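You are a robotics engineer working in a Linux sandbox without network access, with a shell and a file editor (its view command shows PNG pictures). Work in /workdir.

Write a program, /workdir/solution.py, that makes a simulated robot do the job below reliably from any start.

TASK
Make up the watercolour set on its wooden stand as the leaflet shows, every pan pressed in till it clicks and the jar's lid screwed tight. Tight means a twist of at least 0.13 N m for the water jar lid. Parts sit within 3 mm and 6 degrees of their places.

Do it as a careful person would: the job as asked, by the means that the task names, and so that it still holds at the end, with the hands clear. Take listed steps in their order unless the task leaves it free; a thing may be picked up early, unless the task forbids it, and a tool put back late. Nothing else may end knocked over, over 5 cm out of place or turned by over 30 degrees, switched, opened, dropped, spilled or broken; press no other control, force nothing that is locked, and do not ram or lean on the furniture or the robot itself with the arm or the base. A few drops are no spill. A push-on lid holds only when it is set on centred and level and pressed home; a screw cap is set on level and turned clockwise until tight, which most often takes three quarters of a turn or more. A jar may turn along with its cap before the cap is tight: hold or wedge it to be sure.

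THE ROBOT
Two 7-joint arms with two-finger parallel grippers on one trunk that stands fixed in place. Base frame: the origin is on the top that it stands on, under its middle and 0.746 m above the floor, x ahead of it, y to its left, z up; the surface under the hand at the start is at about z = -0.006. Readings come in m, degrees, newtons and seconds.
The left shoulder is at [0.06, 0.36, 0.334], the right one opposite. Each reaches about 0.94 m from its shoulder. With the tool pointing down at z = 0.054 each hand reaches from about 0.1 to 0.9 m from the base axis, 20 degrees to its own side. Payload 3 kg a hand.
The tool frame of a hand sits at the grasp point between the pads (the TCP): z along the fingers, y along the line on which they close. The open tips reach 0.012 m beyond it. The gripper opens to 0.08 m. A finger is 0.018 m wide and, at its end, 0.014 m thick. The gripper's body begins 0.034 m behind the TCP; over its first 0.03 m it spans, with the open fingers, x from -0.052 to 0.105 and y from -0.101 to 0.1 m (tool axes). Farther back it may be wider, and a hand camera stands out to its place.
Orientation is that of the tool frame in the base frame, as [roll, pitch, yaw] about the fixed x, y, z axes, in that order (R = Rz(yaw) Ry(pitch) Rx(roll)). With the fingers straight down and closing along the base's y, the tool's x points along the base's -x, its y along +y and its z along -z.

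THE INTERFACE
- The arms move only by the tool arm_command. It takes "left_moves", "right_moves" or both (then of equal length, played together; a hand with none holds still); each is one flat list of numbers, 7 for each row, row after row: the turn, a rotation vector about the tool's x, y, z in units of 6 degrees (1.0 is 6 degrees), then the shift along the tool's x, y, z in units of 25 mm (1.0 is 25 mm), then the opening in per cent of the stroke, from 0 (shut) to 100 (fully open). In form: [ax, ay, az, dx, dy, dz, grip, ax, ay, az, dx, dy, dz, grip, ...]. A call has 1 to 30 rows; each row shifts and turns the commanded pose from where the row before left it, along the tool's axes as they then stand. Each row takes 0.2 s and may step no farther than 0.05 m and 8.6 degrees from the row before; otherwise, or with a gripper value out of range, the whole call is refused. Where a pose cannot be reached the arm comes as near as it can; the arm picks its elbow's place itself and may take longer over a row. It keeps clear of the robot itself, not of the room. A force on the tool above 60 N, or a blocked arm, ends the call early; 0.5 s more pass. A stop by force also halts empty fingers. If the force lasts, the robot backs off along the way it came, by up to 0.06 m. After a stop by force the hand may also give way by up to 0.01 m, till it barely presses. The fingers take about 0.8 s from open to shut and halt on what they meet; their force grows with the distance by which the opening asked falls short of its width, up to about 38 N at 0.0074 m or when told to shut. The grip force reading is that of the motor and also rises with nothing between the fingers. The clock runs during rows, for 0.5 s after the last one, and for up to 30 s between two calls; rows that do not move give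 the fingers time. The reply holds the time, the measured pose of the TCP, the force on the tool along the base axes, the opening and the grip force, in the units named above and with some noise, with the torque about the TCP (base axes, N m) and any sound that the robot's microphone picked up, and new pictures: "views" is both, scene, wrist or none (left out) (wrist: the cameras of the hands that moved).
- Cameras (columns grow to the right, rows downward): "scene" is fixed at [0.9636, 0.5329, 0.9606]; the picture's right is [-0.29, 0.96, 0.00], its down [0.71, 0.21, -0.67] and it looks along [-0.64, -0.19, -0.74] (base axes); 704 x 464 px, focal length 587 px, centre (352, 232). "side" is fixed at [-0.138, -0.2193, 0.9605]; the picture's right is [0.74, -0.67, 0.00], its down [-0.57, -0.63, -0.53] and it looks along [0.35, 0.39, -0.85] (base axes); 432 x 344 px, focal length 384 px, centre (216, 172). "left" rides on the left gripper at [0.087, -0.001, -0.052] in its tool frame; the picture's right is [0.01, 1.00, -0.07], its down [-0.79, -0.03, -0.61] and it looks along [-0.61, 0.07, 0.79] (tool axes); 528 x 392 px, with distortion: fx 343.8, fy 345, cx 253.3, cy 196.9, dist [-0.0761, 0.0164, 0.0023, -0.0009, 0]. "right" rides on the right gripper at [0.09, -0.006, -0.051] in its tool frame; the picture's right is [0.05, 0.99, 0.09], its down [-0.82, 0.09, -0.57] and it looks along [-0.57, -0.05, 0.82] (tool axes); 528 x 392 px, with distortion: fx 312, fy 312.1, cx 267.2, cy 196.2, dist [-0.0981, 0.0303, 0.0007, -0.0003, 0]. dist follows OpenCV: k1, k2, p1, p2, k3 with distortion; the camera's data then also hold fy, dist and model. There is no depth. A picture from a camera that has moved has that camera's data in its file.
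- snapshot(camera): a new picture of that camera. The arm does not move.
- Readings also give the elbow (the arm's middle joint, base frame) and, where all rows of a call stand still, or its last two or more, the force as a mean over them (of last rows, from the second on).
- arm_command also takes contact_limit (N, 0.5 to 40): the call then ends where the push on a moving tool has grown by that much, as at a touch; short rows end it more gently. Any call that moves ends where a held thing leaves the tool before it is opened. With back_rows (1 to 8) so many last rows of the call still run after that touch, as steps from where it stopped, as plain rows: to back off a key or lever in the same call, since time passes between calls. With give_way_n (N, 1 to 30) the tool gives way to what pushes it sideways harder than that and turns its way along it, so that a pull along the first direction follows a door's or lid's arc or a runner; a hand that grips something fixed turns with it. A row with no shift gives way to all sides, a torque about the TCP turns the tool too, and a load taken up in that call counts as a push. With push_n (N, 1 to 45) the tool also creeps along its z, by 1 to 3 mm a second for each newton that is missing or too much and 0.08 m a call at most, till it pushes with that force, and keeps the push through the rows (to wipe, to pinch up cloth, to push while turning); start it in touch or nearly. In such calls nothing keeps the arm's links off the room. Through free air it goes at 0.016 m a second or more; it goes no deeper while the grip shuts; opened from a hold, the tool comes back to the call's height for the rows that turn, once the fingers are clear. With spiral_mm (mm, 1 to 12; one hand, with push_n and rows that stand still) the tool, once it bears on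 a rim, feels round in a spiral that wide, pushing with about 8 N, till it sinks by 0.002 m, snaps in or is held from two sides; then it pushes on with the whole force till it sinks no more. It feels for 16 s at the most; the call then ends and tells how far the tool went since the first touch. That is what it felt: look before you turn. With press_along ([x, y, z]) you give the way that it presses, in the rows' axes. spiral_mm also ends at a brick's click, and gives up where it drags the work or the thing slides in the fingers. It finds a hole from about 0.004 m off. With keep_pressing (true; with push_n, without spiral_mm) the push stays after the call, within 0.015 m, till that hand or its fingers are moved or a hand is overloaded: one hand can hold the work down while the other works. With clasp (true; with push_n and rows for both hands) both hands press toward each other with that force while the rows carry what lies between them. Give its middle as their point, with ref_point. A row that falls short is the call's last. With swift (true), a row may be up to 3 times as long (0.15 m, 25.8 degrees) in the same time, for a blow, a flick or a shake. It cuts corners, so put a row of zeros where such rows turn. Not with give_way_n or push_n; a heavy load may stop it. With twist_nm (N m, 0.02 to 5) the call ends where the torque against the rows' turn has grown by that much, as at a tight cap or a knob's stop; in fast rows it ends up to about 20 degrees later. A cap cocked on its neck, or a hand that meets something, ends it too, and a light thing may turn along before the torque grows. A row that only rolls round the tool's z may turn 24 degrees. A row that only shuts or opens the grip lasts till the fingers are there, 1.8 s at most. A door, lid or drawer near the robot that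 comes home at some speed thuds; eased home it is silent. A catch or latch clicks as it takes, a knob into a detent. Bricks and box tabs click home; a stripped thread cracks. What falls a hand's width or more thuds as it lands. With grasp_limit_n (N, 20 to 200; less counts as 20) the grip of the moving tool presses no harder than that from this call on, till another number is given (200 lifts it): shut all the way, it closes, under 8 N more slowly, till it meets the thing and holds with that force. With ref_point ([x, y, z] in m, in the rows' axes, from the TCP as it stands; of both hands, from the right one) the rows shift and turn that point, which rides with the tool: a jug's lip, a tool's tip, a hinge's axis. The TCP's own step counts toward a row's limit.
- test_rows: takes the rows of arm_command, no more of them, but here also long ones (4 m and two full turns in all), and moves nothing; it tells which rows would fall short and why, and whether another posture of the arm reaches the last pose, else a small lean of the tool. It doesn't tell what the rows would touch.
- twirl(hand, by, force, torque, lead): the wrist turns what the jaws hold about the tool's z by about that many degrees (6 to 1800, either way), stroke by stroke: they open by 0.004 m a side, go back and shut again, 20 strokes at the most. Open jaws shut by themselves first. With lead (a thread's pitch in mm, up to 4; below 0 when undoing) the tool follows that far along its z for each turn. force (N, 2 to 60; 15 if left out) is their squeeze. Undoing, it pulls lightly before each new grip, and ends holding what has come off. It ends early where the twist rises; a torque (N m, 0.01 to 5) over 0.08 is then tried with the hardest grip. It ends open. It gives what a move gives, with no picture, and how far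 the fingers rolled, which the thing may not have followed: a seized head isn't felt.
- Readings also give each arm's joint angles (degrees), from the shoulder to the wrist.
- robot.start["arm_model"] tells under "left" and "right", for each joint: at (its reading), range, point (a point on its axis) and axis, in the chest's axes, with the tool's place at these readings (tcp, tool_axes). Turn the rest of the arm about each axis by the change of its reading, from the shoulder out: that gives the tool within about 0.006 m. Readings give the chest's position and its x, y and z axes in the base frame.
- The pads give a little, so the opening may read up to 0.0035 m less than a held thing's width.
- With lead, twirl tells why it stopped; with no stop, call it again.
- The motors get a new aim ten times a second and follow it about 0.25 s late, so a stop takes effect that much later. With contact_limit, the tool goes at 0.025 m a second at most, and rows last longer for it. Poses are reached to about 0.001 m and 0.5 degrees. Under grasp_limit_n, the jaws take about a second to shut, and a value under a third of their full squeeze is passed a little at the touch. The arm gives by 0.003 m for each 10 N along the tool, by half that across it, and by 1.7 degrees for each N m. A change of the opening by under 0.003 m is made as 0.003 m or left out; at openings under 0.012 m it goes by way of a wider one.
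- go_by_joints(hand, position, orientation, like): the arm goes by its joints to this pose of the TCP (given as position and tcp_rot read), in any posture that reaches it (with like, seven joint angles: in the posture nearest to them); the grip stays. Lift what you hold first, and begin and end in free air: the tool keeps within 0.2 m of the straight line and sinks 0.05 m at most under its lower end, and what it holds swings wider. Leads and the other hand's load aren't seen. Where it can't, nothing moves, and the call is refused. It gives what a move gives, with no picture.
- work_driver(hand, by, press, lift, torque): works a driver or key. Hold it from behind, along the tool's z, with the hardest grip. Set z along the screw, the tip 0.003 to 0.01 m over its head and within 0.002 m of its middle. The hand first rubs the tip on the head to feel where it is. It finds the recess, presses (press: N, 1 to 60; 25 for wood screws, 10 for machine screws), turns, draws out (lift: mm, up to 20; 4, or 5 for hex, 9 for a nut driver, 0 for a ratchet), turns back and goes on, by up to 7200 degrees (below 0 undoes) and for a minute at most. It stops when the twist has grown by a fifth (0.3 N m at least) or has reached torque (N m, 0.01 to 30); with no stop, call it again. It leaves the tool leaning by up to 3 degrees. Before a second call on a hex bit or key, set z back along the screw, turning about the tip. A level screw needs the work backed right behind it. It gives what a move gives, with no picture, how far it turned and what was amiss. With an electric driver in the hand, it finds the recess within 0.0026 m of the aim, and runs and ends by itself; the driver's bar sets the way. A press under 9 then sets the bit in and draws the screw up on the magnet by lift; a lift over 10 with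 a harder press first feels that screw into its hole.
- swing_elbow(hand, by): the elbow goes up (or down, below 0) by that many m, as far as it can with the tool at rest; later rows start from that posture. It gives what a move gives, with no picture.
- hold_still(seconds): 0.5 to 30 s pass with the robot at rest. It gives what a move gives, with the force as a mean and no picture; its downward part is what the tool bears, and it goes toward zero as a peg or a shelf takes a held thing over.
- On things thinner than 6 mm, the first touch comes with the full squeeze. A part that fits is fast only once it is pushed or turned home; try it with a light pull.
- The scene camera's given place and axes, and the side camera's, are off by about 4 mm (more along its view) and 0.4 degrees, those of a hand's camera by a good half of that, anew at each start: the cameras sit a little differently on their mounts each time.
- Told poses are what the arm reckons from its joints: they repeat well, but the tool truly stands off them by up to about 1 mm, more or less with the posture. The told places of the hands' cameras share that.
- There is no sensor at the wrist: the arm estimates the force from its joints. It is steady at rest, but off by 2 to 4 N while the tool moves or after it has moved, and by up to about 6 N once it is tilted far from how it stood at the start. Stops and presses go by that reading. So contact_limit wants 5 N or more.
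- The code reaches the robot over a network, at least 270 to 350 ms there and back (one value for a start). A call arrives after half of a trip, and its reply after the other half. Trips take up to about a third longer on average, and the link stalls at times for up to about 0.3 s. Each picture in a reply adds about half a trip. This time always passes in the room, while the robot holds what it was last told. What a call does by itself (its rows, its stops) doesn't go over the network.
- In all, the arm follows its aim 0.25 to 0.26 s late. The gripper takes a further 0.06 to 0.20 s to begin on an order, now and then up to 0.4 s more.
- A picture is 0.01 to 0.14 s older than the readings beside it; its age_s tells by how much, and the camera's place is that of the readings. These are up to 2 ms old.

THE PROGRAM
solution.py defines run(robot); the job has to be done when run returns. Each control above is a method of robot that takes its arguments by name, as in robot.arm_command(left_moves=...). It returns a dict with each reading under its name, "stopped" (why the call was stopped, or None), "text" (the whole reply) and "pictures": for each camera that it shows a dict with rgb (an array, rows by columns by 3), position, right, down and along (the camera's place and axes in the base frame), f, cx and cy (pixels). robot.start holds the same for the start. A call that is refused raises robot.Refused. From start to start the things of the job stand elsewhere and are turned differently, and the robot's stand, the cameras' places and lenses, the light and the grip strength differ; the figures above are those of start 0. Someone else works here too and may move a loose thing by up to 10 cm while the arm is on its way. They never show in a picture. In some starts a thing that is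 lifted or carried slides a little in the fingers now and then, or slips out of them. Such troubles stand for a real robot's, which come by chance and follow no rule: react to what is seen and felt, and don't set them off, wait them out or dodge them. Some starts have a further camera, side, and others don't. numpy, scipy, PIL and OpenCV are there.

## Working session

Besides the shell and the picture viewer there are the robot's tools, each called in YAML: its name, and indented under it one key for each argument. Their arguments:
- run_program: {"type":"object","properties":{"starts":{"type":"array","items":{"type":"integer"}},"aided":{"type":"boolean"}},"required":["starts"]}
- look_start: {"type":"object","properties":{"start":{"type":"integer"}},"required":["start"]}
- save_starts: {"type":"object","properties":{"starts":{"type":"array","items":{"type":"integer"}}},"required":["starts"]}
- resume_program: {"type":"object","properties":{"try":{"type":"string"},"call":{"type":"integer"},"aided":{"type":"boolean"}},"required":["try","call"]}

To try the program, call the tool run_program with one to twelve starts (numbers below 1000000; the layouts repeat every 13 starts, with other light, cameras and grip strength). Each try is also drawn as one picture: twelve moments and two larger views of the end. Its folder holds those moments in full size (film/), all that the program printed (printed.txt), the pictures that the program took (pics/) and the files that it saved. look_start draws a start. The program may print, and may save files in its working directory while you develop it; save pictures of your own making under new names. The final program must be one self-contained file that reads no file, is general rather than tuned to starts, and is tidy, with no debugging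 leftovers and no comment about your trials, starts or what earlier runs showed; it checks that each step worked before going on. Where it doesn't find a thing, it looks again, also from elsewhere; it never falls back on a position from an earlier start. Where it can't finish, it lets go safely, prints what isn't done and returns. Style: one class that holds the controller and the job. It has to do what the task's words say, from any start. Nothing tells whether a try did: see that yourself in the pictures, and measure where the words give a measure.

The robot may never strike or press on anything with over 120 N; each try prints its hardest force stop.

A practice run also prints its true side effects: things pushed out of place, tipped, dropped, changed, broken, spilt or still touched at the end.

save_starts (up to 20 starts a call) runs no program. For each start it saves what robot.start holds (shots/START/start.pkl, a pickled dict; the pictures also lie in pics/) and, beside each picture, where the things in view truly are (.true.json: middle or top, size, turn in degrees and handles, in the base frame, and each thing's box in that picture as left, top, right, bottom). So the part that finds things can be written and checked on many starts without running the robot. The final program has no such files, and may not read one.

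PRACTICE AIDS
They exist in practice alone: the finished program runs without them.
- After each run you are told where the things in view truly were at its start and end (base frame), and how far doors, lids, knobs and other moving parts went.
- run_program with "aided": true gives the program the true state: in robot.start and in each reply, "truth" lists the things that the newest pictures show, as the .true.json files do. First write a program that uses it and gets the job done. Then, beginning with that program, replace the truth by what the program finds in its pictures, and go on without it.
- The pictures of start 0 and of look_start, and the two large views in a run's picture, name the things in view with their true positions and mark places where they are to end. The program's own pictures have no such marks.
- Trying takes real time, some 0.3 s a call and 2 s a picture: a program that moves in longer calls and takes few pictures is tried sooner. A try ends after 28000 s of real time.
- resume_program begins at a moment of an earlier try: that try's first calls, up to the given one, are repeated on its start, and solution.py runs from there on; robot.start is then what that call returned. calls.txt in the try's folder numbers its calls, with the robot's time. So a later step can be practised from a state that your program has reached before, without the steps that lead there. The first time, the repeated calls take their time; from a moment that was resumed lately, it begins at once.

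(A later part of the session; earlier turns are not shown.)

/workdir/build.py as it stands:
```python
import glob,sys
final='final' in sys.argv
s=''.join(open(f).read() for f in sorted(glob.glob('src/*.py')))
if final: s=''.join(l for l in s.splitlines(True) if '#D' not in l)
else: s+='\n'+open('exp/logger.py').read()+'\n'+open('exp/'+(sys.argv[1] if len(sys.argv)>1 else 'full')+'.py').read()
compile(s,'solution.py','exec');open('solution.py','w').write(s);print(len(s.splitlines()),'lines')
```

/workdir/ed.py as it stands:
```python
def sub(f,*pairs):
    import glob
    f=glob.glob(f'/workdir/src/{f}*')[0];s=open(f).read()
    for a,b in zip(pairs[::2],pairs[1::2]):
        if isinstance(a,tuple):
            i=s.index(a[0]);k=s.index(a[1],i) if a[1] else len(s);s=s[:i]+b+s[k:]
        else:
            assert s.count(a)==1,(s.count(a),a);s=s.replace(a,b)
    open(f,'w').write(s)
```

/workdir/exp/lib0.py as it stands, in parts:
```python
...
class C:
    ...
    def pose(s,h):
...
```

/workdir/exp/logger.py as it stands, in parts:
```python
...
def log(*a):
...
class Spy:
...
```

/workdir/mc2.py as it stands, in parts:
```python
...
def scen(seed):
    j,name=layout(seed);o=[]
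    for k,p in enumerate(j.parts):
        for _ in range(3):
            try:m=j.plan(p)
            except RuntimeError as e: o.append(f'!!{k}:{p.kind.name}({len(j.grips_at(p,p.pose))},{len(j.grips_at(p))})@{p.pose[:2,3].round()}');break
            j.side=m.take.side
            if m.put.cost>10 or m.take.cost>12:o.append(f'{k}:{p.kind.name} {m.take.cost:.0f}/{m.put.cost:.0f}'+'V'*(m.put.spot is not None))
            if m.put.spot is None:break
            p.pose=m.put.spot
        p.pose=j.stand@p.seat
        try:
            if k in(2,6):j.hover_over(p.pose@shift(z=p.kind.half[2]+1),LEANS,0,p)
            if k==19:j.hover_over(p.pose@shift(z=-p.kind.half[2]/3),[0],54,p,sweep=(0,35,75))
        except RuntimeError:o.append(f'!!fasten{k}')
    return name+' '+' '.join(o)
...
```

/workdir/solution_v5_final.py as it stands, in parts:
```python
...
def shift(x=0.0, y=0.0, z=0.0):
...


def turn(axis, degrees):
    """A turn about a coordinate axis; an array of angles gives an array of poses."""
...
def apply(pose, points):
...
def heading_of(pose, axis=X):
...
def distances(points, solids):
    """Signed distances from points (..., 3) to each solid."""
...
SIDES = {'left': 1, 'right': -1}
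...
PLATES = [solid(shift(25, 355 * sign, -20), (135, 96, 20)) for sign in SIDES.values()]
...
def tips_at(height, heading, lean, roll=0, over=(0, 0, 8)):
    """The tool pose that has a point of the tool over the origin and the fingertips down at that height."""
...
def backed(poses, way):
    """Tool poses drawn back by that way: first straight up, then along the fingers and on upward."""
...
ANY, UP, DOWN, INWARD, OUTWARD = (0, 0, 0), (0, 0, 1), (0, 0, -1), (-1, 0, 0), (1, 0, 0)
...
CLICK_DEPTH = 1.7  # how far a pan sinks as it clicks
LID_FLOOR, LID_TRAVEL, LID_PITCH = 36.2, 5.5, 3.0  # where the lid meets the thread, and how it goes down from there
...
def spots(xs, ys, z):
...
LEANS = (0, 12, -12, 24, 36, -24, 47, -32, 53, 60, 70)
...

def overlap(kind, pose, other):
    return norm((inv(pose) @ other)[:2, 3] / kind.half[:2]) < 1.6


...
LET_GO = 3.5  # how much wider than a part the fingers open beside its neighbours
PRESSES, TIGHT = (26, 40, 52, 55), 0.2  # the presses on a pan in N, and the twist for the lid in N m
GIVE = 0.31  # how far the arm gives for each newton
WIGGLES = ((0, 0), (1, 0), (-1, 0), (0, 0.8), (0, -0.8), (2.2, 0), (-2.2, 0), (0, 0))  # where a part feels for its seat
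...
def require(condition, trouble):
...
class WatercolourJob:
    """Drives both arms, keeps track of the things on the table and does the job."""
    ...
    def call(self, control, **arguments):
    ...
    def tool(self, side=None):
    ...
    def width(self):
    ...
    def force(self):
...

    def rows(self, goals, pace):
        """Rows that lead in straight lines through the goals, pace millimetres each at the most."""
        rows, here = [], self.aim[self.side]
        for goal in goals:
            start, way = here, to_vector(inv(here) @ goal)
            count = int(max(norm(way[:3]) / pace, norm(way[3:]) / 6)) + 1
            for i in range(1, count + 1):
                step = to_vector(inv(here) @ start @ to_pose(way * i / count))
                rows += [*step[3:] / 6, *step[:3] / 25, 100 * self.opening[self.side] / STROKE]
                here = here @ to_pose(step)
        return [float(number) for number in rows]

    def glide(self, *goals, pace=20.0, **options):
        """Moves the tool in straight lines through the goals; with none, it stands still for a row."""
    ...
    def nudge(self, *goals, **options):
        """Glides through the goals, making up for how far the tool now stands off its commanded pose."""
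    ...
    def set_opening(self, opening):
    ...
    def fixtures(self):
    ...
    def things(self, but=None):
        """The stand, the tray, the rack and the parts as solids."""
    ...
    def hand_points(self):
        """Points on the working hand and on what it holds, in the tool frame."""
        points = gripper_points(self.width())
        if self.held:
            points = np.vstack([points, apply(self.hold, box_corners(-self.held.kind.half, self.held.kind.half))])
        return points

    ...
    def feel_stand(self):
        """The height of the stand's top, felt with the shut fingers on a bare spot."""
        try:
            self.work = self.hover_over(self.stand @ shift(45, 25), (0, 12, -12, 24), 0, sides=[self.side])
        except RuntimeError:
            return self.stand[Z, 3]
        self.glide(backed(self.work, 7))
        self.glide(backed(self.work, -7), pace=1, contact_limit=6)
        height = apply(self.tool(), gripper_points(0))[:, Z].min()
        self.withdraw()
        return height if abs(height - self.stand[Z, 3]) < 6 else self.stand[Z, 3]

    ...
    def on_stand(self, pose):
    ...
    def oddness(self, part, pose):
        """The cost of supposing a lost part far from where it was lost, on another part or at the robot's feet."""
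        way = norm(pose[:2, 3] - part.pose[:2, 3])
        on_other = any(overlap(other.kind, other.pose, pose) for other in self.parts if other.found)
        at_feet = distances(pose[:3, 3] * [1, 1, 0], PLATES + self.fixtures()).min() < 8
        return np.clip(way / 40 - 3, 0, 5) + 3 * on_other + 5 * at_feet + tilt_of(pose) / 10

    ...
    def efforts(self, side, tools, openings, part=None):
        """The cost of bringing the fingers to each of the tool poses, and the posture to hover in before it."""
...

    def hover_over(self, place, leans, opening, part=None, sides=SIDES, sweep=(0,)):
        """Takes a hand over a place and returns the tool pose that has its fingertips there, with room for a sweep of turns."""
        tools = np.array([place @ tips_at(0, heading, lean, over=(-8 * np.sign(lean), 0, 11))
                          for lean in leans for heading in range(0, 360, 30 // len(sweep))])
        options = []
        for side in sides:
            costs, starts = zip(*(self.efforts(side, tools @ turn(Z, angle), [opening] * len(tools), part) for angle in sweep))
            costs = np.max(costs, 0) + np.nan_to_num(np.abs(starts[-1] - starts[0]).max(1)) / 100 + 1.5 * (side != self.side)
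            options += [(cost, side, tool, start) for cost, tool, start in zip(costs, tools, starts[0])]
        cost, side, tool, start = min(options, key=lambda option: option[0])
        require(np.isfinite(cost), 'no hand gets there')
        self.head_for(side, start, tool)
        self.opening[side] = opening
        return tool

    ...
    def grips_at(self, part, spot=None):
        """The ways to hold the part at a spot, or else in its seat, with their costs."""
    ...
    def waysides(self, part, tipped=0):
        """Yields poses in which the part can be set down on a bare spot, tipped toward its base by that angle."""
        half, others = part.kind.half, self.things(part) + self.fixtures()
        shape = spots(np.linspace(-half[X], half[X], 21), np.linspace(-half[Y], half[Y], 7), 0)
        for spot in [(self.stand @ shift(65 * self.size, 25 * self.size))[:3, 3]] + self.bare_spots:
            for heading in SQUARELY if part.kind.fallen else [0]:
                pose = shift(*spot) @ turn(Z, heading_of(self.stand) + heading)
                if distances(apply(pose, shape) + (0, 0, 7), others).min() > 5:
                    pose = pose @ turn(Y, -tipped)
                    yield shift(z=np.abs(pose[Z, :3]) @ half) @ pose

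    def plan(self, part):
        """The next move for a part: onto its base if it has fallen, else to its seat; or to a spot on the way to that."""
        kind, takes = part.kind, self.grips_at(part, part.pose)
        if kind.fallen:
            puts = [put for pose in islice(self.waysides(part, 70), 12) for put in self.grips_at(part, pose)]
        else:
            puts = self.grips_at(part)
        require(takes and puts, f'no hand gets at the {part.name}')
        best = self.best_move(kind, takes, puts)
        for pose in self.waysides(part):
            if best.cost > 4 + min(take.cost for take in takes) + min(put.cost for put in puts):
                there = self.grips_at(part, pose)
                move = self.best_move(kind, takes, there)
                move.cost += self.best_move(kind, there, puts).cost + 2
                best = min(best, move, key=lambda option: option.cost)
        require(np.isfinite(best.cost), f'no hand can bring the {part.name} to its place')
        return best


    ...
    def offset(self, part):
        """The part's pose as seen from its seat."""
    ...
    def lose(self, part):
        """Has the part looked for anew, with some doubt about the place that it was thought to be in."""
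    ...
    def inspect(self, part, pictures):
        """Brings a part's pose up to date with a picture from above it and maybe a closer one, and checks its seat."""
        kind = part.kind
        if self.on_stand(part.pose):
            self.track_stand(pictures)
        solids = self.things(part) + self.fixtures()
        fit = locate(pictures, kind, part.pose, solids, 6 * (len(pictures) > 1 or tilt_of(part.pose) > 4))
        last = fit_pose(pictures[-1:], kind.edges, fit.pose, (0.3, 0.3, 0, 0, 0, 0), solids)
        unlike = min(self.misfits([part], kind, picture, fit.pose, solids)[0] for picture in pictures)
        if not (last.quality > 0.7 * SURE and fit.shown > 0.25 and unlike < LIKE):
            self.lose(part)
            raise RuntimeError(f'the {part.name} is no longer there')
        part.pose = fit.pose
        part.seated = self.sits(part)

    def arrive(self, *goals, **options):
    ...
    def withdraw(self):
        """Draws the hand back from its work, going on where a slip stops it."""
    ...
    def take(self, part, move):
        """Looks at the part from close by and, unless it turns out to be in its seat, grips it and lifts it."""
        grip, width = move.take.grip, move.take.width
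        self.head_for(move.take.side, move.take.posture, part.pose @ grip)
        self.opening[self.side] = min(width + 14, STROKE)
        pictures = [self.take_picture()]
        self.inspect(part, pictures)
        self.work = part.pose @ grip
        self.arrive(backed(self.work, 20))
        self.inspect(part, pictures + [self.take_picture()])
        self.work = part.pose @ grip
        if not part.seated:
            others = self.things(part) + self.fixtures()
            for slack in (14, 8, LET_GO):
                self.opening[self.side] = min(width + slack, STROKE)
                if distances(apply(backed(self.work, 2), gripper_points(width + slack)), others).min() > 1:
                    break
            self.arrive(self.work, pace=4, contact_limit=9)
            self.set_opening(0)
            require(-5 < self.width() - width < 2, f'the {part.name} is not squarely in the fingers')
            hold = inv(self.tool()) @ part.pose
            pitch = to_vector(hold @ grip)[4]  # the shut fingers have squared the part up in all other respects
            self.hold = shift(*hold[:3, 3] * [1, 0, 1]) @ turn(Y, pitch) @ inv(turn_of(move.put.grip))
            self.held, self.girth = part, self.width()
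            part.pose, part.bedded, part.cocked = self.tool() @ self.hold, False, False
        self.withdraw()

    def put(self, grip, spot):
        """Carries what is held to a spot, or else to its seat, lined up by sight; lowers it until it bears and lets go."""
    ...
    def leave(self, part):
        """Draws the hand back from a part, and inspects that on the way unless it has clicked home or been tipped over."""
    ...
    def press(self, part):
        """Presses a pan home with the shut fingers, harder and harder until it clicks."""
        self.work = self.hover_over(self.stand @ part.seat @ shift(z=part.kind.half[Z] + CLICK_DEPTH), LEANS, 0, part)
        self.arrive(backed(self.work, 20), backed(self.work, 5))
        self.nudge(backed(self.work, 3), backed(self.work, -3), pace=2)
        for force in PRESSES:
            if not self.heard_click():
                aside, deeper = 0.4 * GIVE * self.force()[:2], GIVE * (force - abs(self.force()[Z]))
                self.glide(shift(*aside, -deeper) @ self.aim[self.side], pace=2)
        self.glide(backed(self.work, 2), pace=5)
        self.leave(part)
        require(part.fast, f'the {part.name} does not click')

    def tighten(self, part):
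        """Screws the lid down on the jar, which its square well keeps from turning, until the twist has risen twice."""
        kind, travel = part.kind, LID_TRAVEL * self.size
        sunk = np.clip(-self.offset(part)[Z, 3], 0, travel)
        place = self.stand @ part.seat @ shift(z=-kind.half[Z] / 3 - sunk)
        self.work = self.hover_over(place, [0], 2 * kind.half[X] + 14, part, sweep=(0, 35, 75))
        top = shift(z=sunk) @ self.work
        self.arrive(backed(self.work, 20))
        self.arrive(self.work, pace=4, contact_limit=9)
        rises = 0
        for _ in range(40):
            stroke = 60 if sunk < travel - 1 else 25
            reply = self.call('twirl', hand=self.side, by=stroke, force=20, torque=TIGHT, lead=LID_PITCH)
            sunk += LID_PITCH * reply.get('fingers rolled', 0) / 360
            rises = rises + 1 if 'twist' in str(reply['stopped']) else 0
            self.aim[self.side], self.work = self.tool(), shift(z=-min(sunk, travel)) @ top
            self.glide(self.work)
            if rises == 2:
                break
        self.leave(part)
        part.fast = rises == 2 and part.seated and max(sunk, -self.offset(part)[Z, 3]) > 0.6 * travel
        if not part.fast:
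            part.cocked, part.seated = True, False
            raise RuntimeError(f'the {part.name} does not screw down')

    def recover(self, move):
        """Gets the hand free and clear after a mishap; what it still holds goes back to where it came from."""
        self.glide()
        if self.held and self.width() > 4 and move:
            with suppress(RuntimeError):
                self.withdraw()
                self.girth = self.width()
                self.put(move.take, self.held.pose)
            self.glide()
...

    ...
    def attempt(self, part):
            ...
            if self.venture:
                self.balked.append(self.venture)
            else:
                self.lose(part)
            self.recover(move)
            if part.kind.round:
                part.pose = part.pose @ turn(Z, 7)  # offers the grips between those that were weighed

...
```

```bash
cd /workdir && cat > exp/twist.py <<'E'
def run(robot):
    j = WatercolourJob(Spy(robot))
    j.side = min(SIDES, key=lambda s: j.tool(s)[2, 3]); top = j.tool(); j.opening[j.side] = j.width(); sunk = 0; rises = 0
    def where():
        r = robot.snapshot(camera='scene')
        T = r['truth']; T = T['things'] if isinstance(T, dict) else T
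        return [(t['name'][-5:], np.round(np.multiply(t['centre'], 1000), 1).tolist(), t.get('turn', t.get('yaw', [v for k, v in t.items() if 'turn' in k or 'yaw' in k]))) for t in T if 'stand' in t['name'] or 'jar' in t['name']]
    log('W', where())
    plan = [0.2, 0.2, 0.25, 0.3, 0.4, 0.5]
    for k in range(26):
        r = j.call('twirl', hand=j.side, by=60 if sunk < 4.4 else 25, force=20, torque=plan[0], lead=3.0)
        sunk += 3 * r.get('fingers rolled', 0) / 360
        log('W', plan[0], r.get('fingers rolled'), str(r['stopped'])[:60], where())
        j.aim[j.side] = j.tool(); j.glide(shift(z=-min(sunk, 5.7)) @ top)
        if r['stopped'] or len(plan) < 6: plan.pop(0)
        if not plan: break
    log('W', r['text'])
E
python build.py twist; for r in 157 158; do grep -B1 -m1 twirl runs/020_start$r/log.txt | cut -c1-60; done
```

```text
1720 lines
  #578 1084s/997 arm_c r [ 417.2 -275.6   66.2] [ 180.    0.
  #579 1091s/1004 twirl r [ 418.3 -275.6   66.1] [180.  -0. 
  #588 1159s/1045 arm_c l [ 355.1 -293.2   72.7] [180.   0. 
  #589 1166s/1055 twirl l [ 355.1 -292.7   72.1] [-180.    0
```

resume_program:
  try: "020_start157"
  call: 578
  aided: true

```text
start 157: the program ran to its end; ended at 1322 s after 67 calls; force stops 0; side effects: none; picture: runs/027_start157/film.png
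truly, at the start (base frame, m): wooden paint stand middle [0.342, -0.155, 0.009], turned -87.0 degrees; mixing dish middle [0.204, -0.336, 0.002], turned 5.0 degrees; mixing dish middle [0.225, -0.42, 0.002], turned -12.0 degrees; square water jar middle [0.269, -0.572, 0.016], turned -54.0 degrees; block eraser middle [0.327, -0.389, 0.001], turned -22.0 degrees; red round brush middle [0.511, -0.479, 0.013], turned -88.0 degrees; blue wash brush middle [0.428, -0.482, 0.013], turned -88.0 degrees; yellow sketching pencil middle [0.469, -0.478, 0.013], turned -88.0 degrees; white paint pan middle [0.293, 0.11, 0.008], turned -63.0 degrees; yellow paint pan middle [0.215, 0.128, 0.008], turned -63.0 degrees; orange paint pan middle [0.326, 0.184, 0.008], turned -63.0 degrees; red paint pan middle [0.247, 0.201, 0.008], turned -63.0 degrees; pink paint pan middle [0.169, 0.219, 0.008], turned -63.0 degrees; green paint pan middle [0.225, 0.247, 0.008], turned -63.0 degrees; blue paint pan middle [0.238, 0.082, 0.008], turned -63.0 degrees; grey paint pan middle [0.27, 0.156, 0.008], turned -63.0 degrees
truly, at the end (base frame, m): wooden paint stand middle [0.41, -0.136, 0.009], turned -120.0 degrees; mixing dish middle [0.291, -0.207, 0.015], turned 19.0 degrees; mixing dish middle [0.346, -0.239, 0.015], turned -8.0 degrees; square water jar middle [0.408, -0.273, 0.029], turned 60.0 degrees; block eraser middle [0.349, -0.161, 0.014], turned 61.0 degrees; red round brush middle [0.468, -0.102, 0.023], turned -119.0 degrees; blue wash brush middle [0.491, -0.116, 0.023], turned -119.0 degrees; yellow sketching pencil middle [0.514, -0.129, 0.023], turned -120.0 degrees; white paint pan middle [0.467, -0.011, 0.013], turned -120.0 degrees; yellow paint pan middle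 [0.454, -0.035, 0.013], turned -120.0 degrees; orange paint pan middle [0.44, -0.059, 0.013], turned -120.0 degrees; red paint pan middle [0.427, -0.083, 0.013], turned -120.0 degrees; pink paint pan middle [0.413, -0.107, 0.013], turned -120.0 degrees; green paint pan middle [0.399, -0.131, 0.013], turned -120.0 degrees; blue paint pan middle [0.417, 0.018, 0.013], turned -120.0 degrees; grey paint pan middle [0.403, -0.006, 0.013], turned -120.0 degrees
```

```bash
cd /workdir; grep "^W" runs/027_start157/log.txt | cut -c1-220; tail -25 runs/027_start157/log.txt | grep -v "^  #\|^W\|left_\|chest" | cut -c1-200
```

```text
W [('stand', [350.0, -157.0, 9.0], -89.0), ('r jar', [418.0, -276.0, 29.0], 91.0)]
W 0.2 60. None [('stand', [350.0, -157.0, 9.0], -89.0), ('r jar', [417.0, -276.0, 29.0], 91.0)]
W 0.2 60. None [('stand', [350.0, -157.0, 9.0], -89.0), ('r jar', [417.0, -276.0, 29.0], 91.0)]
W 0.2 60. None [('stand', [350.0, -157.0, 9.0], -89.0), ('r jar', [417.0, -276.0, 29.0], 90.0)]
W 0.2 60. None [('stand', [350.0, -157.0, 9.0], -89.0), ('r jar', [417.0, -276.0, 29.0], 91.0)]
W 0.2 60. None [('stand', [350.0, -157.0, 9.0], -89.0), ('r jar', [417.0, -276.0, 29.0], 91.0)]
W 0.2 60. None [('stand', [350.0, -157.0, 9.0], -89.0), ('r jar', [417.0, -277.0, 29.0], 91.0)]
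W 0.2 60. None [('stand', [350.0, -157.0, 9.0], -89.0), ('r jar', [417.0, -276.0, 29.0], 90.0)]
W 0.2 60. None [('stand', [350.0, -157.0, 9.0], -89.0), ('r jar', [417.0, -277.0, 29.0], 91.0)]
W 0.2 60. None [('stand', [350.0, -157.0, 9.0], -89.0), ('r jar', [417.0, -276.0, 29.0], 90.0)]
W 0.2 25. None [('stand', [350.0, -157.0, 9.0], -89.0), ('r jar', [417.0, -276.0, 29.0], 90.0)]
W 0.2 25. None [('stand', [350.0, -157.0, 9.0], -89.0), ('r jar', [417.0, -276.0, 29.0], 90.0)]
W 0.2 25. None [('stand', [350.0, -157.0, 9.0], -89.0), ('r jar', [417.0, -276.0, 29.0], 90.0)]
W 0.2 25. None [('stand', [350.0, -157.0, 9.0], -89.0), ('r jar', [417.0, -276.0, 29.0], 91.0)]
W 0.2 25. None [('stand', [350.0, -157.0, 9.0], -89.0), ('r jar', [417.0, -276.0, 29.0], 90.0)]
W 0.2 25. None [('stand', [350.0, -157.0, 9.0], -89.0), ('r jar', [417.0, -276.0, 29.0], 90.0)]
W 0.2 25. None [('stand', [350.0, -157.0, 9.0], -89.0), ('r jar', [417.0, -276.0, 29.0], 90.0)]
W 0.2 9. the twist at the wrist rose to the torque asked for [('stand', [358.0, -152.0, 9.0], -93.0), ('r jar', [417.0, -276.0, 29.0], 88.0)]
W 0.2 8. the twist at the wrist rose to the torque asked for [('stand', [372.0, -146.0, 9.0], -100.0), ('r jar', [416.0, -276.0, 29.0], 82.0)]
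W 0.25 2. the twist at the wrist rose to the torque asked for [('stand', [390.0, -141.0, 9.0], -108.0), ('r jar', [415.0, -276.0, 29.0], 73.0)]
W 0.3 10. the twist at the wrist rose to the torque asked for [('stand', [401.0, -138.0, 9.0], -113.0), ('r jar', [414.0, -275.0, 29.0], 68.0)]
W 0.4 10. the twist at the wrist rose to the torque asked for [('stand', [411.0, -138.0, 9.0], -119.0), ('r jar', [411.0, -275.0, 29.0], 63.0)]
W 0.5 25. None [('stand', [410.0, -136.0, 9.0], -120.0), ('r jar', [408.0, -273.0, 29.0], 60.0)]
W clock: 1319.6
right_position: [0.4172, -0.2767, 0.0609]
right_tcp_rot: [179.8, 0.2, 155.5]
right_contact_force: [2.2, -0.3, 0.0]
right_mean force: [2.03, -0.43, -0.03]
right_ft_torque: [0.16, 0.3, 0.04]
right_gripper_width: 0.0619
right_grasp_force: 0.2
right_joint angles: [17.3, 9.4, -3.3, 161.1, 3.3, 9.3, 35.2]
right_elbow: [0.1881, -0.3251, 0.632]
fingers rolled: 25.0
strokes: 1
```

```bash
cd /workdir && grep twirl runs/027_start157/log.txt | tail -8 | cut -c1-330 | sed 's/{.by.: \([0-9]*\)[^}]*}/by\1/'; grep -h -o "'heard': .*" runs/*/log.txt | cut -c1-70 | sed 's/[0-9.]\+/N/g' | sort | uniq -c | sort -rn | head -12; ls exp; for r in runs/020* runs/018*; do grep twirl $r/log.txt | tail -2 | grep -o "stopped': '.\{0,70\}\|rolled': [0-9.]*" | sed "s/stopped': 'the twist at the wrist//" | cut -c1-32| tr '\n' ' '; echo; done
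```

```text
  #29 1225s/873 twirl r [ 417.7 -275.6   60.9] [180.   1. 156.] F [ 0. -2. -0.] w 61.9 by25 {'fingers rolled': 25.0, 'strokes': 1}
  #31 1233s/881 twirl r [ 416.9 -274.8   60.4] [180.   0. 156.] F [-0. -2. -0.] w 61.6 by25 {'fingers rolled': 25.0, 'strokes': 1}
  #33 1249s/900 twirl r [ 417.9 -275.9   60. ] [180.   0. 156.] F [ 1. -1.  0.] w 60.8 by25 {'stopped': 'the twist at the wrist rose to the torque asked for', 'fingers rolled': 9.0, 'strokes': 2}
  #35 1265s/917 twirl r [ 417.4 -275.5   60.2] [180.   1. 171.] F [ 1. -2. -0.] w 61.6 by25 {'stopped': 'the twist at the wrist rose to the torque asked for', 'fingers rolled': 8.0, 'strokes': 2}
  #37 1280s/936 twirl r [ 417.2 -275.3   60.6] [180.   1. 172.] F [ 2. -1.  1.] w 60.8 by25 {'stopped': 'the twist at the wrist rose to the torque asked for', 'fingers rolled': 2.0, 'strokes': 2}
  #39 1295s/954 twirl r [ 416.7 -275.    60. ] [180.   0. 165.] F [1. 0. 1.] w 61.9 by25 {'stopped': 'the twist at the wrist rose to the torque asked for', 'fingers rolled': 10.0, 'strokes': 2}
  #41 1311s/973 twirl r [ 417.1 -276.2   60.4] [180.   0. 160.] F [ 1. -0.  2.] w 62.7 by25 {'stopped': 'the twist at the wrist rose to the torque asked for', 'fingers rolled': 10.0, 'strokes': 2}
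  #43 1320s/983 twirl r [ 417.2 -276.7   60.9] [180.   0. 156.] F [ 2. -0.  0.] w 61.9 by25 {'fingers rolled': 25.0, 'strokes': 1}
    189 'heard': 'snap'}
     34 'heard': 'thud'}
      1 'heard': 'thud', 'stopped (left hand)': 'the held thing left the tool;
drops.py
full.py
lib0.py
logger.py
probe.py
probe1.py
probe2.py
probe3.py
rest.py
stock.py
survey.py
twist.py
 rose to the torque asked for',   rose to the torque asked for',  
 rose to the torque asked for',   rose to the torque asked for',  
 rose to the torque asked for',   rose to the torque asked for',  
 rose to the torque asked for',   rose to the torque asked for',  

 rose to the torque asked for',  rolled': 2.0  rose to the torque asked for',  rolled': 2.0 
 rose to the torque asked for',   rose to the torque asked for',  
 rose to the torque asked for',   rose to the torque asked for',  
 rose to the torque asked for',   rose to the torque asked for',  
 rose to the torque asked for',   rose to the torque asked for',  
 rose to the torque asked for',   rose to the torque asked for',  
 rose to the torque asked for',   rose to the torque asked for',  
 rose to the torque asked for',  rolled': 10.0  rose to the torque asked for',  rolled': 2.0 
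```

```bash
cd /workdir && cat > exp/twist.py <<'E'
def run(robot):
    j = WatercolourJob(Spy(robot))
    j.side = s = min(SIDES, key=lambda s: j.tool(s)[2, 3]); top = j.tool(); j.opening[j.side] = op = j.width(); sunk = 0
    def where():
        r = robot.snapshot(camera='scene')
        T = r['truth']; T = T['things'] if isinstance(T, dict) else T
        return [t.get('turn', t.get('yaw', [v for k, v in t.items() if 'turn' in k or 'yaw' in k])) for t in T if 'stand' in t['name'] or 'jar' in t['name']]
    for k in range(26):
        r = j.call('twirl', hand=j.side, by=60 if sunk < 4.4 else 25, force=20, torque=0.07, lead=3.0)
        sunk += 3 * r.get('fingers rolled', 0) / 360
        log('W', r.get('fingers rolled'), str(r['stopped'])[:60], where() if sunk > 5 else '')
        j.aim[j.side] = j.tool(); j.glide(shift(z=-min(sunk, 5.7)) @ top)
        if r['stopped'] and sunk > 4: break
    base = j.aim[s]
    for _ in range(3): log('T open', j.call('hold_still', seconds=1)[s + '_ft_torque'])
    j.set_opening(0)
    for a in np.arange(0, 9, 0.5):
        r0 = j.glide(base @ turn(Z, a)); r = j.call('hold_still', seconds=1)
        log('T', a, r0[s + '_ft_torque'], r[s + '_ft_torque'], r[s + '_tcp_rot'][2], r[s + '_contact_force'], where() if a % 1 == 0 else '')
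    j.set_opening(op)
    for _ in range(2): log('T open', j.call('hold_still', seconds=1)[s + '_ft_torque'])
E
python build.py twist
```

```text
1724 lines
```

resume_program:
  try: "020_start157"
  call: 578
  aided: true

```text
start 157: the program ran to its end; ended at 1313 s after 92 calls; force stops 0; side effects: none; picture: runs/028_start157/film.png
truly, at the start (base frame, m): wooden paint stand middle [0.342, -0.155, 0.009], turned -87.0 degrees; mixing dish middle [0.204, -0.336, 0.002], turned 5.0 degrees; mixing dish middle [0.225, -0.42, 0.002], turned -12.0 degrees; square water jar middle [0.269, -0.572, 0.016], turned -54.0 degrees; block eraser middle [0.327, -0.389, 0.001], turned -22.0 degrees; red round brush middle [0.511, -0.479, 0.013], turned -88.0 degrees; blue wash brush middle [0.428, -0.482, 0.013], turned -88.0 degrees; yellow sketching pencil middle [0.469, -0.478, 0.013], turned -88.0 degrees; white paint pan middle [0.293, 0.11, 0.008], turned -63.0 degrees; yellow paint pan middle [0.215, 0.128, 0.008], turned -63.0 degrees; orange paint pan middle [0.326, 0.184, 0.008], turned -63.0 degrees; red paint pan middle [0.247, 0.201, 0.008], turned -63.0 degrees; pink paint pan middle [0.169, 0.219, 0.008], turned -63.0 degrees; green paint pan middle [0.225, 0.247, 0.008], turned -63.0 degrees; blue paint pan middle [0.238, 0.082, 0.008], turned -63.0 degrees; grey paint pan middle [0.27, 0.156, 0.008], turned -63.0 degrees
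truly, at the end (base frame, m): wooden paint stand middle [0.35, -0.157, 0.009], turned -89.0 degrees; mixing dish middle [0.282, -0.28, 0.015], turned 50.0 degrees; mixing dish middle [0.346, -0.278, 0.015], turned 22.0 degrees; square water jar middle [0.417, -0.276, 0.029], turned 90.0 degrees; block eraser middle [0.309, -0.21, 0.014], turned 91.0 degrees; red round brush middle [0.381, -0.098, 0.023], turned -89.0 degrees; blue wash brush middle [0.408, -0.098, 0.023], turned -89.0 degrees; yellow sketching pencil middle [0.434, -0.098, 0.023], turned -89.0 degrees; white paint pan middle [0.334, -0.02, 0.013], turned -89.0 degrees; yellow paint pan middle [0.335, -0.048, 0.013], turned -89.0 degrees; orange paint pan middle [0.335, -0.075, 0.013], turned -89.0 degrees; red paint pan middle [0.336, -0.103, 0.013], turned -89.0 degrees; pink paint pan middle [0.337, -0.13, 0.013], turned -89.0 degrees; green paint pan middle [0.337, -0.158, 0.013], turned -89.0 degrees; blue paint pan middle [0.276, -0.021, 0.013], turned -89.0 degrees; grey paint pan middle [0.277, -0.049, 0.013], turned -89.0 degrees
```

```bash
cd /workdir && grep "^W" runs/028_start157/log.txt | tail -4; grep "^T" runs/028_start157/log.txt | cut -c1-150
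```

```text
W 25. None [-89.0, 90.0]
W 25. None [-89.0, 91.0]
W 25. None [-89.0, 90.0]
W 2. the twist at the wrist rose to the torque asked for [-89.0, 93.0]
T open [0.19, 0.1, 0.11]
T open [0.19, 0.1, 0.1]
T open [0.18, 0.09, 0.11]
T 0. [0.18, 0.09, 0.12] [0.18, 0.1, 0.11] -179.4 [1.1, -0.6, 0.8] [-89.0, 92.0]
T 0.5 [0.17, 0.11, 0.13] [0.17, 0.12, 0.11] -179.9 [1.3, -0.8, 1.0] 
T 1. [0.16, 0.15, 0.11] [0.16, 0.15, 0.11] 179.6 [1.5, -1.0, 1.2] [-89.0, 91.0]
T 1.5 [0.17, 0.15, 0.08] [0.19, 0.14, 0.1] 179.1 [1.4, -1.2, 1.2] 
T 2. [0.19, 0.19, 0.09] [0.19, 0.22, 0.08] 178.6 [2.0, -1.2, 0.9] [-89.0, 90.0]
T 2.5 [0.18, 0.21, 0.09] [0.18, 0.21, 0.08] 178.1 [2.0, -0.8, 0.8] 
T 3. [0.18, 0.26, 0.06] [0.16, 0.27, 0.04] 177.6 [2.5, -1.3, 1.3] [-89.0, 90.0]
T 3.5 [0.15, 0.28, 0.12] [0.15, 0.27, 0.12] 177.2 [2.3, -0.8, 1.4] 
T 4. [0.18, 0.26, 0.13] [0.16, 0.27, 0.12] 176.9 [2.0, -0.9, 1.5] [-89.0, 89.0]
T 4.5 [0.18, 0.28, 0.11] [0.18, 0.27, 0.12] 176.5 [1.9, -0.9, 1.7] 
T 5. [0.14, 0.25, 0.06] [0.14, 0.27, 0.06] 175.9 [2.0, -0.6, 1.5] [-89.0, 89.0]
T 5.5 [0.16, 0.25, 0.05] [0.16, 0.23, 0.05] 175.5 [1.5, -0.7, 1.5] 
T 6. [0.1, 0.23, 0.06] [0.1, 0.24, 0.05] 174.9 [1.8, -0.2, 1.8] [-89.0, 89.0]
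T 6.5 [0.11, 0.22, 0.05] [0.12, 0.22, 0.06] 174.6 [1.6, -0.3, 1.7] 
T 7. [0.07, 0.21, 0.05] [0.07, 0.21, 0.05] 173.9 [1.4, 0.2, 1.7] [-89.0, 89.0]
T 7.5 [0.03, 0.24, 0.04] [0.04, 0.23, 0.05] 173.5 [1.5, 0.1, 1.7] 
T 8. [0.04, 0.24, 0.16] [0.06, 0.24, 0.15] 173.1 [1.7, 0.0, 1.6] [-89.0, 89.0]
T 8.5 [0.05, 0.24, 0.22] [0.04, 0.24, 0.22] 173. [1.7, -0.2, 1.7] 
T open [0.05, 0.25, 0.0]
T open [0.05, 0.24, 0.0]
```

```bash
cd /workdir && tail -2 runs/028_start157/calls.txt; head -2 runs/028_start157/calls.txt; cat > exp/twist2.py <<'E'
def run(robot):
    j = WatercolourJob(Spy(robot))
    j.side = s = min(SIDES, key=lambda s: j.tool(s)[2, 3]); top = j.tool(); j.opening[j.side] = op = j.width(); sunk = 0
    def where(full=False):
        r = robot.snapshot(camera='scene')
        T = r['truth']
        if full: log('TRUTH', {k: v for k, v in T.items() if k != 'things'} if isinstance(T, dict) else '', [t for t in (T['things'] if isinstance(T, dict) else T) if 'jar' in t['name']])
        T = T['things'] if isinstance(T, dict) else T
        return [t.get('turn', t.get('yaw', [v for k, v in t.items() if 'turn' in k or 'yaw' in k])) for t in T if 'stand' in t['name'] or 'jar' in t['name']]
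    where(True)
    base = j.aim[s]
    for _ in range(1): log('T open', j.call('hold_still', seconds=1)[s + '_ft_torque'])
    for a in (1, 2, 3, 2, 1, 0, 1, 2): log('T free', a, j.glide(base @ turn(Z, a))[s + '_ft_torque'][2])
    j.set_opening(0)
    for a in np.arange(2, 16, 0.5):
        r0 = j.glide(base @ turn(Z, a)); r = j.call('hold_still', seconds=1)
        log('T', a, str(r0[s + '_ft_torque'][2]), str(r[s + '_ft_torque'][2]), r[s + '_tcp_rot'][2], r[s + '_contact_force'], r0.get('heard'), where() if a % 1 == 0 else '')
    j.set_opening(op)
    for _ in range(2): log('T open', j.call('hold_still', seconds=1)[s + '_ft_torque'])
    j.glide(shift(z=90) @ j.aim[s]); T = robot.snapshot(camera=s)['truth']; log('TRUTH', [t for t in (T['things'] if isinstance(T, dict) else T) if 'lid' in t['name']])
E
python build.py twist2
```

```text
669 1311.3 s hold_still
670 1313.1 s hold_still
1 1.3 s arm_command
2 2.5 s arm_command
1723 lines
```

resume_program:
  try: "028_start157"
  call: 670
  aided: true

```text
start 157: the program ran to its end; ended at 1418 s after 86 calls; force stops 0; side effects: none; picture: runs/029_start157/film.png
truly, at the start (base frame, m): wooden paint stand middle [0.342, -0.155, 0.009], turned -87.0 degrees; mixing dish middle [0.204, -0.336, 0.002], turned 5.0 degrees; mixing dish middle [0.225, -0.42, 0.002], turned -12.0 degrees; square water jar middle [0.269, -0.572, 0.016], turned -54.0 degrees; block eraser middle [0.327, -0.389, 0.001], turned -22.0 degrees; red round brush middle [0.511, -0.479, 0.013], turned -88.0 degrees; blue wash brush middle [0.428, -0.482, 0.013], turned -88.0 degrees; yellow sketching pencil middle [0.469, -0.478, 0.013], turned -88.0 degrees; white paint pan middle [0.293, 0.11, 0.008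], turned -63.0 degrees; yellow paint pan middle [0.215, 0.128, 0.008], turned -63.0 degrees; orange paint pan middle [0.326, 0.184, 0.008], turned -63.0 degrees; red paint pan middle [0.247, 0.201, 0.008], turned -63.0 degrees; pink paint pan middle [0.169, 0.219, 0.008], turned -63.0 degrees; green paint pan middle [0.225, 0.247, 0.008], turned -63.0 degrees; blue paint pan middle [0.238, 0.082, 0.008], turned -63.0 degrees; grey paint pan middle [0.27, 0.156, 0.008], turned -63.0 degrees
truly, at the end (base frame, m): wooden paint stand middle [0.374, -0.146, 0.009], turned -100.0 degrees; mixing dish middle [0.284, -0.253, 0.015], turned 38.0 degrees; mixing dish middle [0.347, -0.264, 0.015], turned 11.0 degrees; square water jar middle [0.417, -0.277, 0.029], turned 78.0 degrees; block eraser middle [0.324, -0.19, 0.014], turned 80.0 degrees; red round brush middle [0.416, -0.095, 0.023], turned -100.0 degrees; blue wash brush middle [0.443, -0.1, 0.023], turned -100.0 degrees; yellow sketching pencil middle [0.469, -0.105, 0.023], turned -100.0 degrees; white paint pan middle [0.387, -0.009, 0.013], turned -101.0 degrees; yellow paint pan middle [0.382, -0.036, 0.013], turned -100.0 degrees; orange paint pan middle [0.377, -0.063, 0.013], turned -100.0 degrees; red paint pan middle [0.372, -0.09, 0.013], turned -101.0 degrees; pink paint pan middle [0.367, -0.117, 0.013], turned -101.0 degrees; green paint pan middle [0.362, -0.144, 0.013], turned -100.0 degrees; blue paint pan middle [0.33, 0.001, 0.013], turned -101.0 degrees; grey paint pan middle [0.325, -0.026, 0.013], turned -101.0 degrees
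```

```bash
cd /workdir && grep "^T" runs/029_start157/log.txt | cut -c1-420
```

```text
TRUTH  [{'name': 'square water jar', 'centre': [0.417, -0.276, 0.029], 'size': [0.044, 0.044, 0.047], 'yaw': 90.0, 'tilt': 0, 'foot_top_z': [0.005, 0.052]}]
T open [0.05, 0.25, -0.01]
T free 1 0.
T free 2 0.01
T free 3 0.
T free 2 -0.02
T free 1 -0.02
T free 0 -0.01
T free 1 0.01
T free 2 0.01
T 2. 0.01 0.01 170.3 [1.4, -1.6, 1.7] None [-89.0, 90.0]
T 2.5 0.07 0.06 169.8 [1.1, -1.2, 1.8] None 
T 3. 0.24 0.25 169.7 [1.2, -1.8, 1.7] None [-89.0, 89.0]
T 3.5 0.42 0.43 169.4 [0.7, -2.1, 1.9] None 
T 4. 0.45 0.44 169.2 [0.7, -2.1, 1.9] None [-89.0, 89.0]
T 4.5 0.3 0.31 168.4 [0.9, -2.1, 1.0] None 
T 5. 0.5 0.5 168.1 [1.4, -2.4, 1.0] None [-90.0, 88.0]
T 5.5 0.51 0.48 167.5 [0.9, -2.6, 0.9] None 
T 6. 0.43 0.42 167.2 [-1.4, -1.8, 1.0] None [-91.0, 87.0]
T 6.5 0.48 0.49 166.6 [1.0, -3.2, 1.2] None 
T 7. 0.49 0.47 166.1 [1.5, -2.5, 0.9] None [-92.0, 86.0]
T 7.5 0.51 0.5 165.6 [1.7, -1.9, 1.0] None 
T 8. 0.5 0.47 165. [1.6, -1.9, 1.2] None [-93.0, 85.0]
T 8.5 0.5 0.5 164.8 [1.8, -2.3, 1.0] None 
T 9. 0.33 0.31 163.5 [1.5, -4.6, 1.3] None [-95.0, 83.0]
T 9.5 0.32 0.32 163.5 [1.1, -3.0, 0.9] None 
T 10. 0.53 0.53 163.2 [1.1, -2.4, 1.2] None [-95.0, 83.0]
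T 10.5 0.38 0.34 162. [1.5, -3.4, 1.5] None 
T 11. 0.35 0.35 162. [1.5, -3.4, 1.4] None [-96.0, 82.0]
T 11.5 0.55 0.54 161.7 [1.8, -3.2, 1.6] None 
T 12. 0.34 0.32 160.7 [2.1, -3.0, 1.3] None [-98.0, 81.0]
T 12.5 0.5 0.51 160.4 [1.0, -3.2, 1.6] None 
T 13. 0.21 0.19 159.7 [1.3, -2.8, 1.2] None [-99.0, 80.0]
T 13.5 0.44 0.46 159.4 [1.4, -2.6, 1.2] None 
T 14. 0.44 0.43 159.2 [0.9, -2.9, 1.2] None [-99.0, 79.0]
T 14.5 0.43 0.4 158.6 [0.5, -2.6, 1.1] None 
T 15. 0.44 0.44 158.3 [0.7, -2.7, 1.0] None [-100.0, 79.0]
T 15.5 0.44 0.43 157.5 [-0.2, -3.3, 1.1] None 
T open [0.39, 0.03, 0.03]
T open [0.4, 0.02, 0.03]
TRUTH []
```

```bash
cd /workdir && grep -h TWIRL runs/020*/log.txt runs/018*/log.txt | tr '\n' ';'; echo; grep -h twirl runs/020*/log.txt runs/018*/log.txt | grep -v stopped | grep -o "'strokes': [0-9]*" | sort | uniq -c
python - <<'E'
from ed import sub
sub('50',
"PRESSES, TIGHT = (26, 40, 52, 55), 0.2  # the presses on a pan in N, and the twist for the lid in N m\n",
"PRESSES = (26, 40, 52, 55)  # the presses on a pan, in N\nSNUG, TIGHT, AMPLE = 0.08, 0.18, 0.25  # twists on the lid, in N m: as it bottoms, the least that will do, and the aim\n",
"""    def rows(self, goals, pace):""",
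"""    def twist(self):
        return self.state[self.side + '_ft_torque'][Z]

    def rows(self, goals, pace):""")
sub('45',"""def overlap(kind, pose, other):""",
"""def footprint(kind):
    return spots(np.linspace(-1, 1, 21), np.linspace(-1, 1, 7), 0) * kind.half


def overlap(kind, pose, other):""")
sub('60',"self.hover_over(self.stand @ shift(45, 25), (0","self.hover_over([self.stand @ shift(45, 25)], (0",
"np.clip(way / 40 - 3, 0, 5) + 3 * on_other","np.interp(way, (15, 40, 120, 320), (-3, 0, 0, 5)) + 3 * on_other")
sub('70',("    def hover_over(","        cost, side, tool, start = min("),
'''    def hover_over(self, places, leans, opening, part=None, sides=SIDES):
        """Takes a hand over the first of the places that its fingertips are to pass, and returns its tool pose there."""
        tools = np.array([tips_at(0, heading, lean, over=(-8 * np.sign(lean), 0, 11))
                          for lean in leans for heading in range(0, 360, 30 // len(places))])
        options = []
        for side in sides:
            costs, starts = zip(*(self.efforts(side, place @ tools, [opening] * len(tools), part) for place in places))
            costs = np.max(costs, 0) + np.nan_to_num(np.abs(starts[-1] - starts[0]).max(1)) / 100 + 1.5 * (side != self.side)
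            options += [(cost, side, tool, start) for cost, tool, start in zip(costs, places[0] @ tools, starts[0])]
''',
"""        shape = spots(np.linspace(-half[X], half[X], 21), np.linspace(-half[Y], half[Y], 7), 0)
""","",
"apply(pose, shape) + (0, 0, 7)","apply(pose, footprint(part.kind)) + (0, 0, 7)",
"    def plan(self, part):",
'''    def way_out(self, part):
        """The shortest clear slide that takes a part to where a hand can grip it."""
        shape, others = apply(part.pose, footprint(part.kind)), self.things(part) + self.fixtures() + PLATES
        room = min(distances(shape, others).min(), 2) - 1
        for length in (20, 40, 70, 120, 190, 260):
            for way in length * turn(Z, heading_of(self.easel) + np.arange(0, 360, 15))[:, :3, X]:
                end = shift(*way) @ part.pose
                if (distances(shape + np.linspace(0, way, length // 5)[:, None], others).min() > room
                        and self.on_stand(end) == self.on_stand(part.pose)
                        and any(take.cost < 8 for take in self.grips_at(part, end))):
                    return way
        raise RuntimeError(f'no hand gets at the {part.name}')

    def plan(self, part, takes):''',
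"""        kind, takes = part.kind, self.grips_at(part, part.pose)
""","""        kind = part.kind
""",
"""        require(takes and puts, f'no hand gets at the {part.name}')
""","""        require(puts, f'no hand gets at the place of the {part.name}')
""")
sub('80',
"self.hover_over(self.stand @ part.seat @ shift(z=part.kind.half[Z] + CLICK_DEPTH), LEANS","self.hover_over([self.stand @ part.seat @ shift(z=part.kind.half[Z] + CLICK_DEPTH)], LEANS",
("    def tighten(","    def recover("),
'''    def nip_up(self):
        """Turns the lid on in small steps until it resists, and returns the twist that it bore as it was let go."""
        opening, idle = self.opening[self.side], self.twist()
        self.set_opening(0)
        for step in turn(Z, np.arange(0.4, 16, 0.4)):
            self.glide(self.work @ step)
            if self.twist() - idle > AMPLE:
                break
        borne = self.twist()
        self.set_opening(opening)
        borne -= self.twist()
        log('NIP', heading_of(step), idle, borne, self.twist())  #D
        self.glide(self.work)
        return borne

    def tighten(self, part):
        """Screws the lid down on the jar, which its square well keeps from turning."""
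        kind, travel = part.kind, LID_TRAVEL * self.size
        sunk = np.clip(-self.offset(part)[Z, 3], 0, travel)
        place = self.stand @ part.seat @ shift(z=-kind.half[Z] / 3 - sunk)
        self.work = self.hover_over(place @ turn(Z, (0, -35, -75)), [0], 2 * kind.half[X] + 14, part)
        top = shift(z=sunk) @ self.work
        self.arrive(backed(self.work, 20))
        self.arrive(self.work, pace=4, contact_limit=9)
        for _ in range(40):
            stroke, torque = (60, TIGHT) if sunk < travel - 1 else (25, SNUG)
            reply = self.call('twirl', hand=self.side, by=stroke, force=20, torque=torque, lead=LID_PITCH)
            sunk += LID_PITCH * reply.get('fingers rolled', 0) / 360
            self.aim[self.side], self.work = self.tool(), shift(z=-min(sunk, travel)) @ top
            self.glide(self.work)
            tight = (bool(reply['stopped']) or sunk > travel + 1.5) and self.nip_up() > TIGHT
            if tight or sunk > travel + LID_PITCH:
                break
        log('TWIRL', tight, sunk, travel)  #D
        part.fast = tight
        self.leave(part)
        if not (tight and part.seated and max(sunk, -self.offset(part)[Z, 3]) > 0.6 * travel):
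            part.cocked, part.seated, part.fast = True, False, False
            raise RuntimeError(f'the {part.name} does not screw down')

    def rake(self, part):
        """Slides a part out of a tight corner, with the shut fingers pressing lightly on its top."""
        way = self.way_out(part)
        top = shift(*part.pose[:3, 3] + np.abs(part.pose[Z, :3]) @ part.kind.half * np.array(UP))
        self.work = self.hover_over([shift(*share * way) @ top for share in (0, 0.5, 1)], LEANS[:7], 0, part)
        self.arrive(backed(self.work, 20), backed(self.work, 6))
        self.nudge(backed(self.work, -5), pace=1, contact_limit=6)
        start = backed(self.tool(), -2.5)
        self.glide(start, shift(*way) @ start, pace=4, contact_limit=22)
        self.work = self.tool()
        log('RAKED', part.name, way, self.work[:3, 3] - start[:3, 3], self.force())  #D
        part.pose, part.found = shift(*self.work[:2, 3] - start[:2, 3]) @ part.pose, False
        self.withdraw()

''',
("            if not part.seated:\n                move = self.plan","            if self.held:\n                self.put(move.put"),
'''            if not part.seated:
                takes = self.grips_at(part, part.pose)
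                if not takes:
                    self.rake(part)
                    return
                move = self.plan(part, takes)
                self.take(part, move)
''',
"""                self.balked.append(self.venture)
            else:
                self.lose(part)
            self.recover(move)
""","""                self.balked.append(self.venture)
            self.recover(move)
            if not self.venture or part.tries % 3 == 0:
                self.lose(part)
""")
import re
for f in('mc.py','mc2.py'):
    s=open(f).read()
    s=s.replace("try:m=j.plan(p)","try:t=j.grips_at(p,p.pose);require(t,'');m=j.plan(p,t)").replace("j.hover_over(p.pose@shift(z=p.kind.half[2]+1),","j.hover_over([p.pose@shift(z=p.kind.half[2]+1)],").replace("j.hover_over(p.pose@shift(z=-p.kind.half[2]/3),[0],54,p,sweep=(0,35,75))","j.hover_over(p.pose@shift(z=-p.kind.half[2]/3)@turn(Z,(0,-35,-75)),[0],54,p)")
    open(f,'w').write(s)
E
grep -n "^UP\|UP =\|, UP" src/30* | head -3; cat exp/rest.py; for r in runs/019*; do grep -n "no hand gets at" $r/log.txt | awk -v r=$r '{print r, $0}' | awk '!s[$7 $8]++' | cut -c1-100; done
```

```text
TWIRL 2 6.45 5.72;TWIRL 2 6.91 5.77;TWIRL 2 5.85 5.52;TWIRL 2 6.57 5.69;TWIRL 2 6.7 5.9;TWIRL 2 5.5 5.79;TWIRL 2 6.23 5.73;TWIRL 2 5.76 5.8;TWIRL 2 6.8 5.6;TWIRL 2 6.05 5.88;TWIRL 2 6.88 5.35;TWIRL 2 5.52 5.58;
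    178 'strokes': 1
6:ANY, UP, DOWN, INWARD, OUTWARD = (0, 0, 0), (0, 0, 1), (0, 0, -1), (-1, 0, 0), (1, 0, 0)
def run(robot):
    j = WatercolourJob(Spy(robot))
    try:
        j.take_stock()
        for p in j.parts[12:]:
            try: j.install(p)
            except RuntimeError as e: log('FAILED', e)
    except Exception: log(traceback.format_exc())
    dump(j)
runs/019_start144 653:TROUBLE no hand gets at the yellow pencil
runs/019_start146 1083:TROUBLE no hand gets at the black lid
runs/019_start148 377:TROUBLE no hand gets at the brown pan
runs/019_start148 828:TROUBLE no hand gets at the yellow pencil
runs/019_start148 1092:TROUBLE no hand gets at the black lid
runs/019_start149 303:TROUBLE no hand gets at the teal pan
runs/019_start149 774:TROUBLE no hand gets at the blue wash brush
runs/019_start149 829:TROUBLE no hand gets at the red round brush
runs/019_start153 587:TROUBLE no hand gets at the white dish
runs/019_start153 820:TROUBLE no hand gets at the yellow pencil
runs/019_start153 869:TROUBLE no hand gets at the blue wash brush
```

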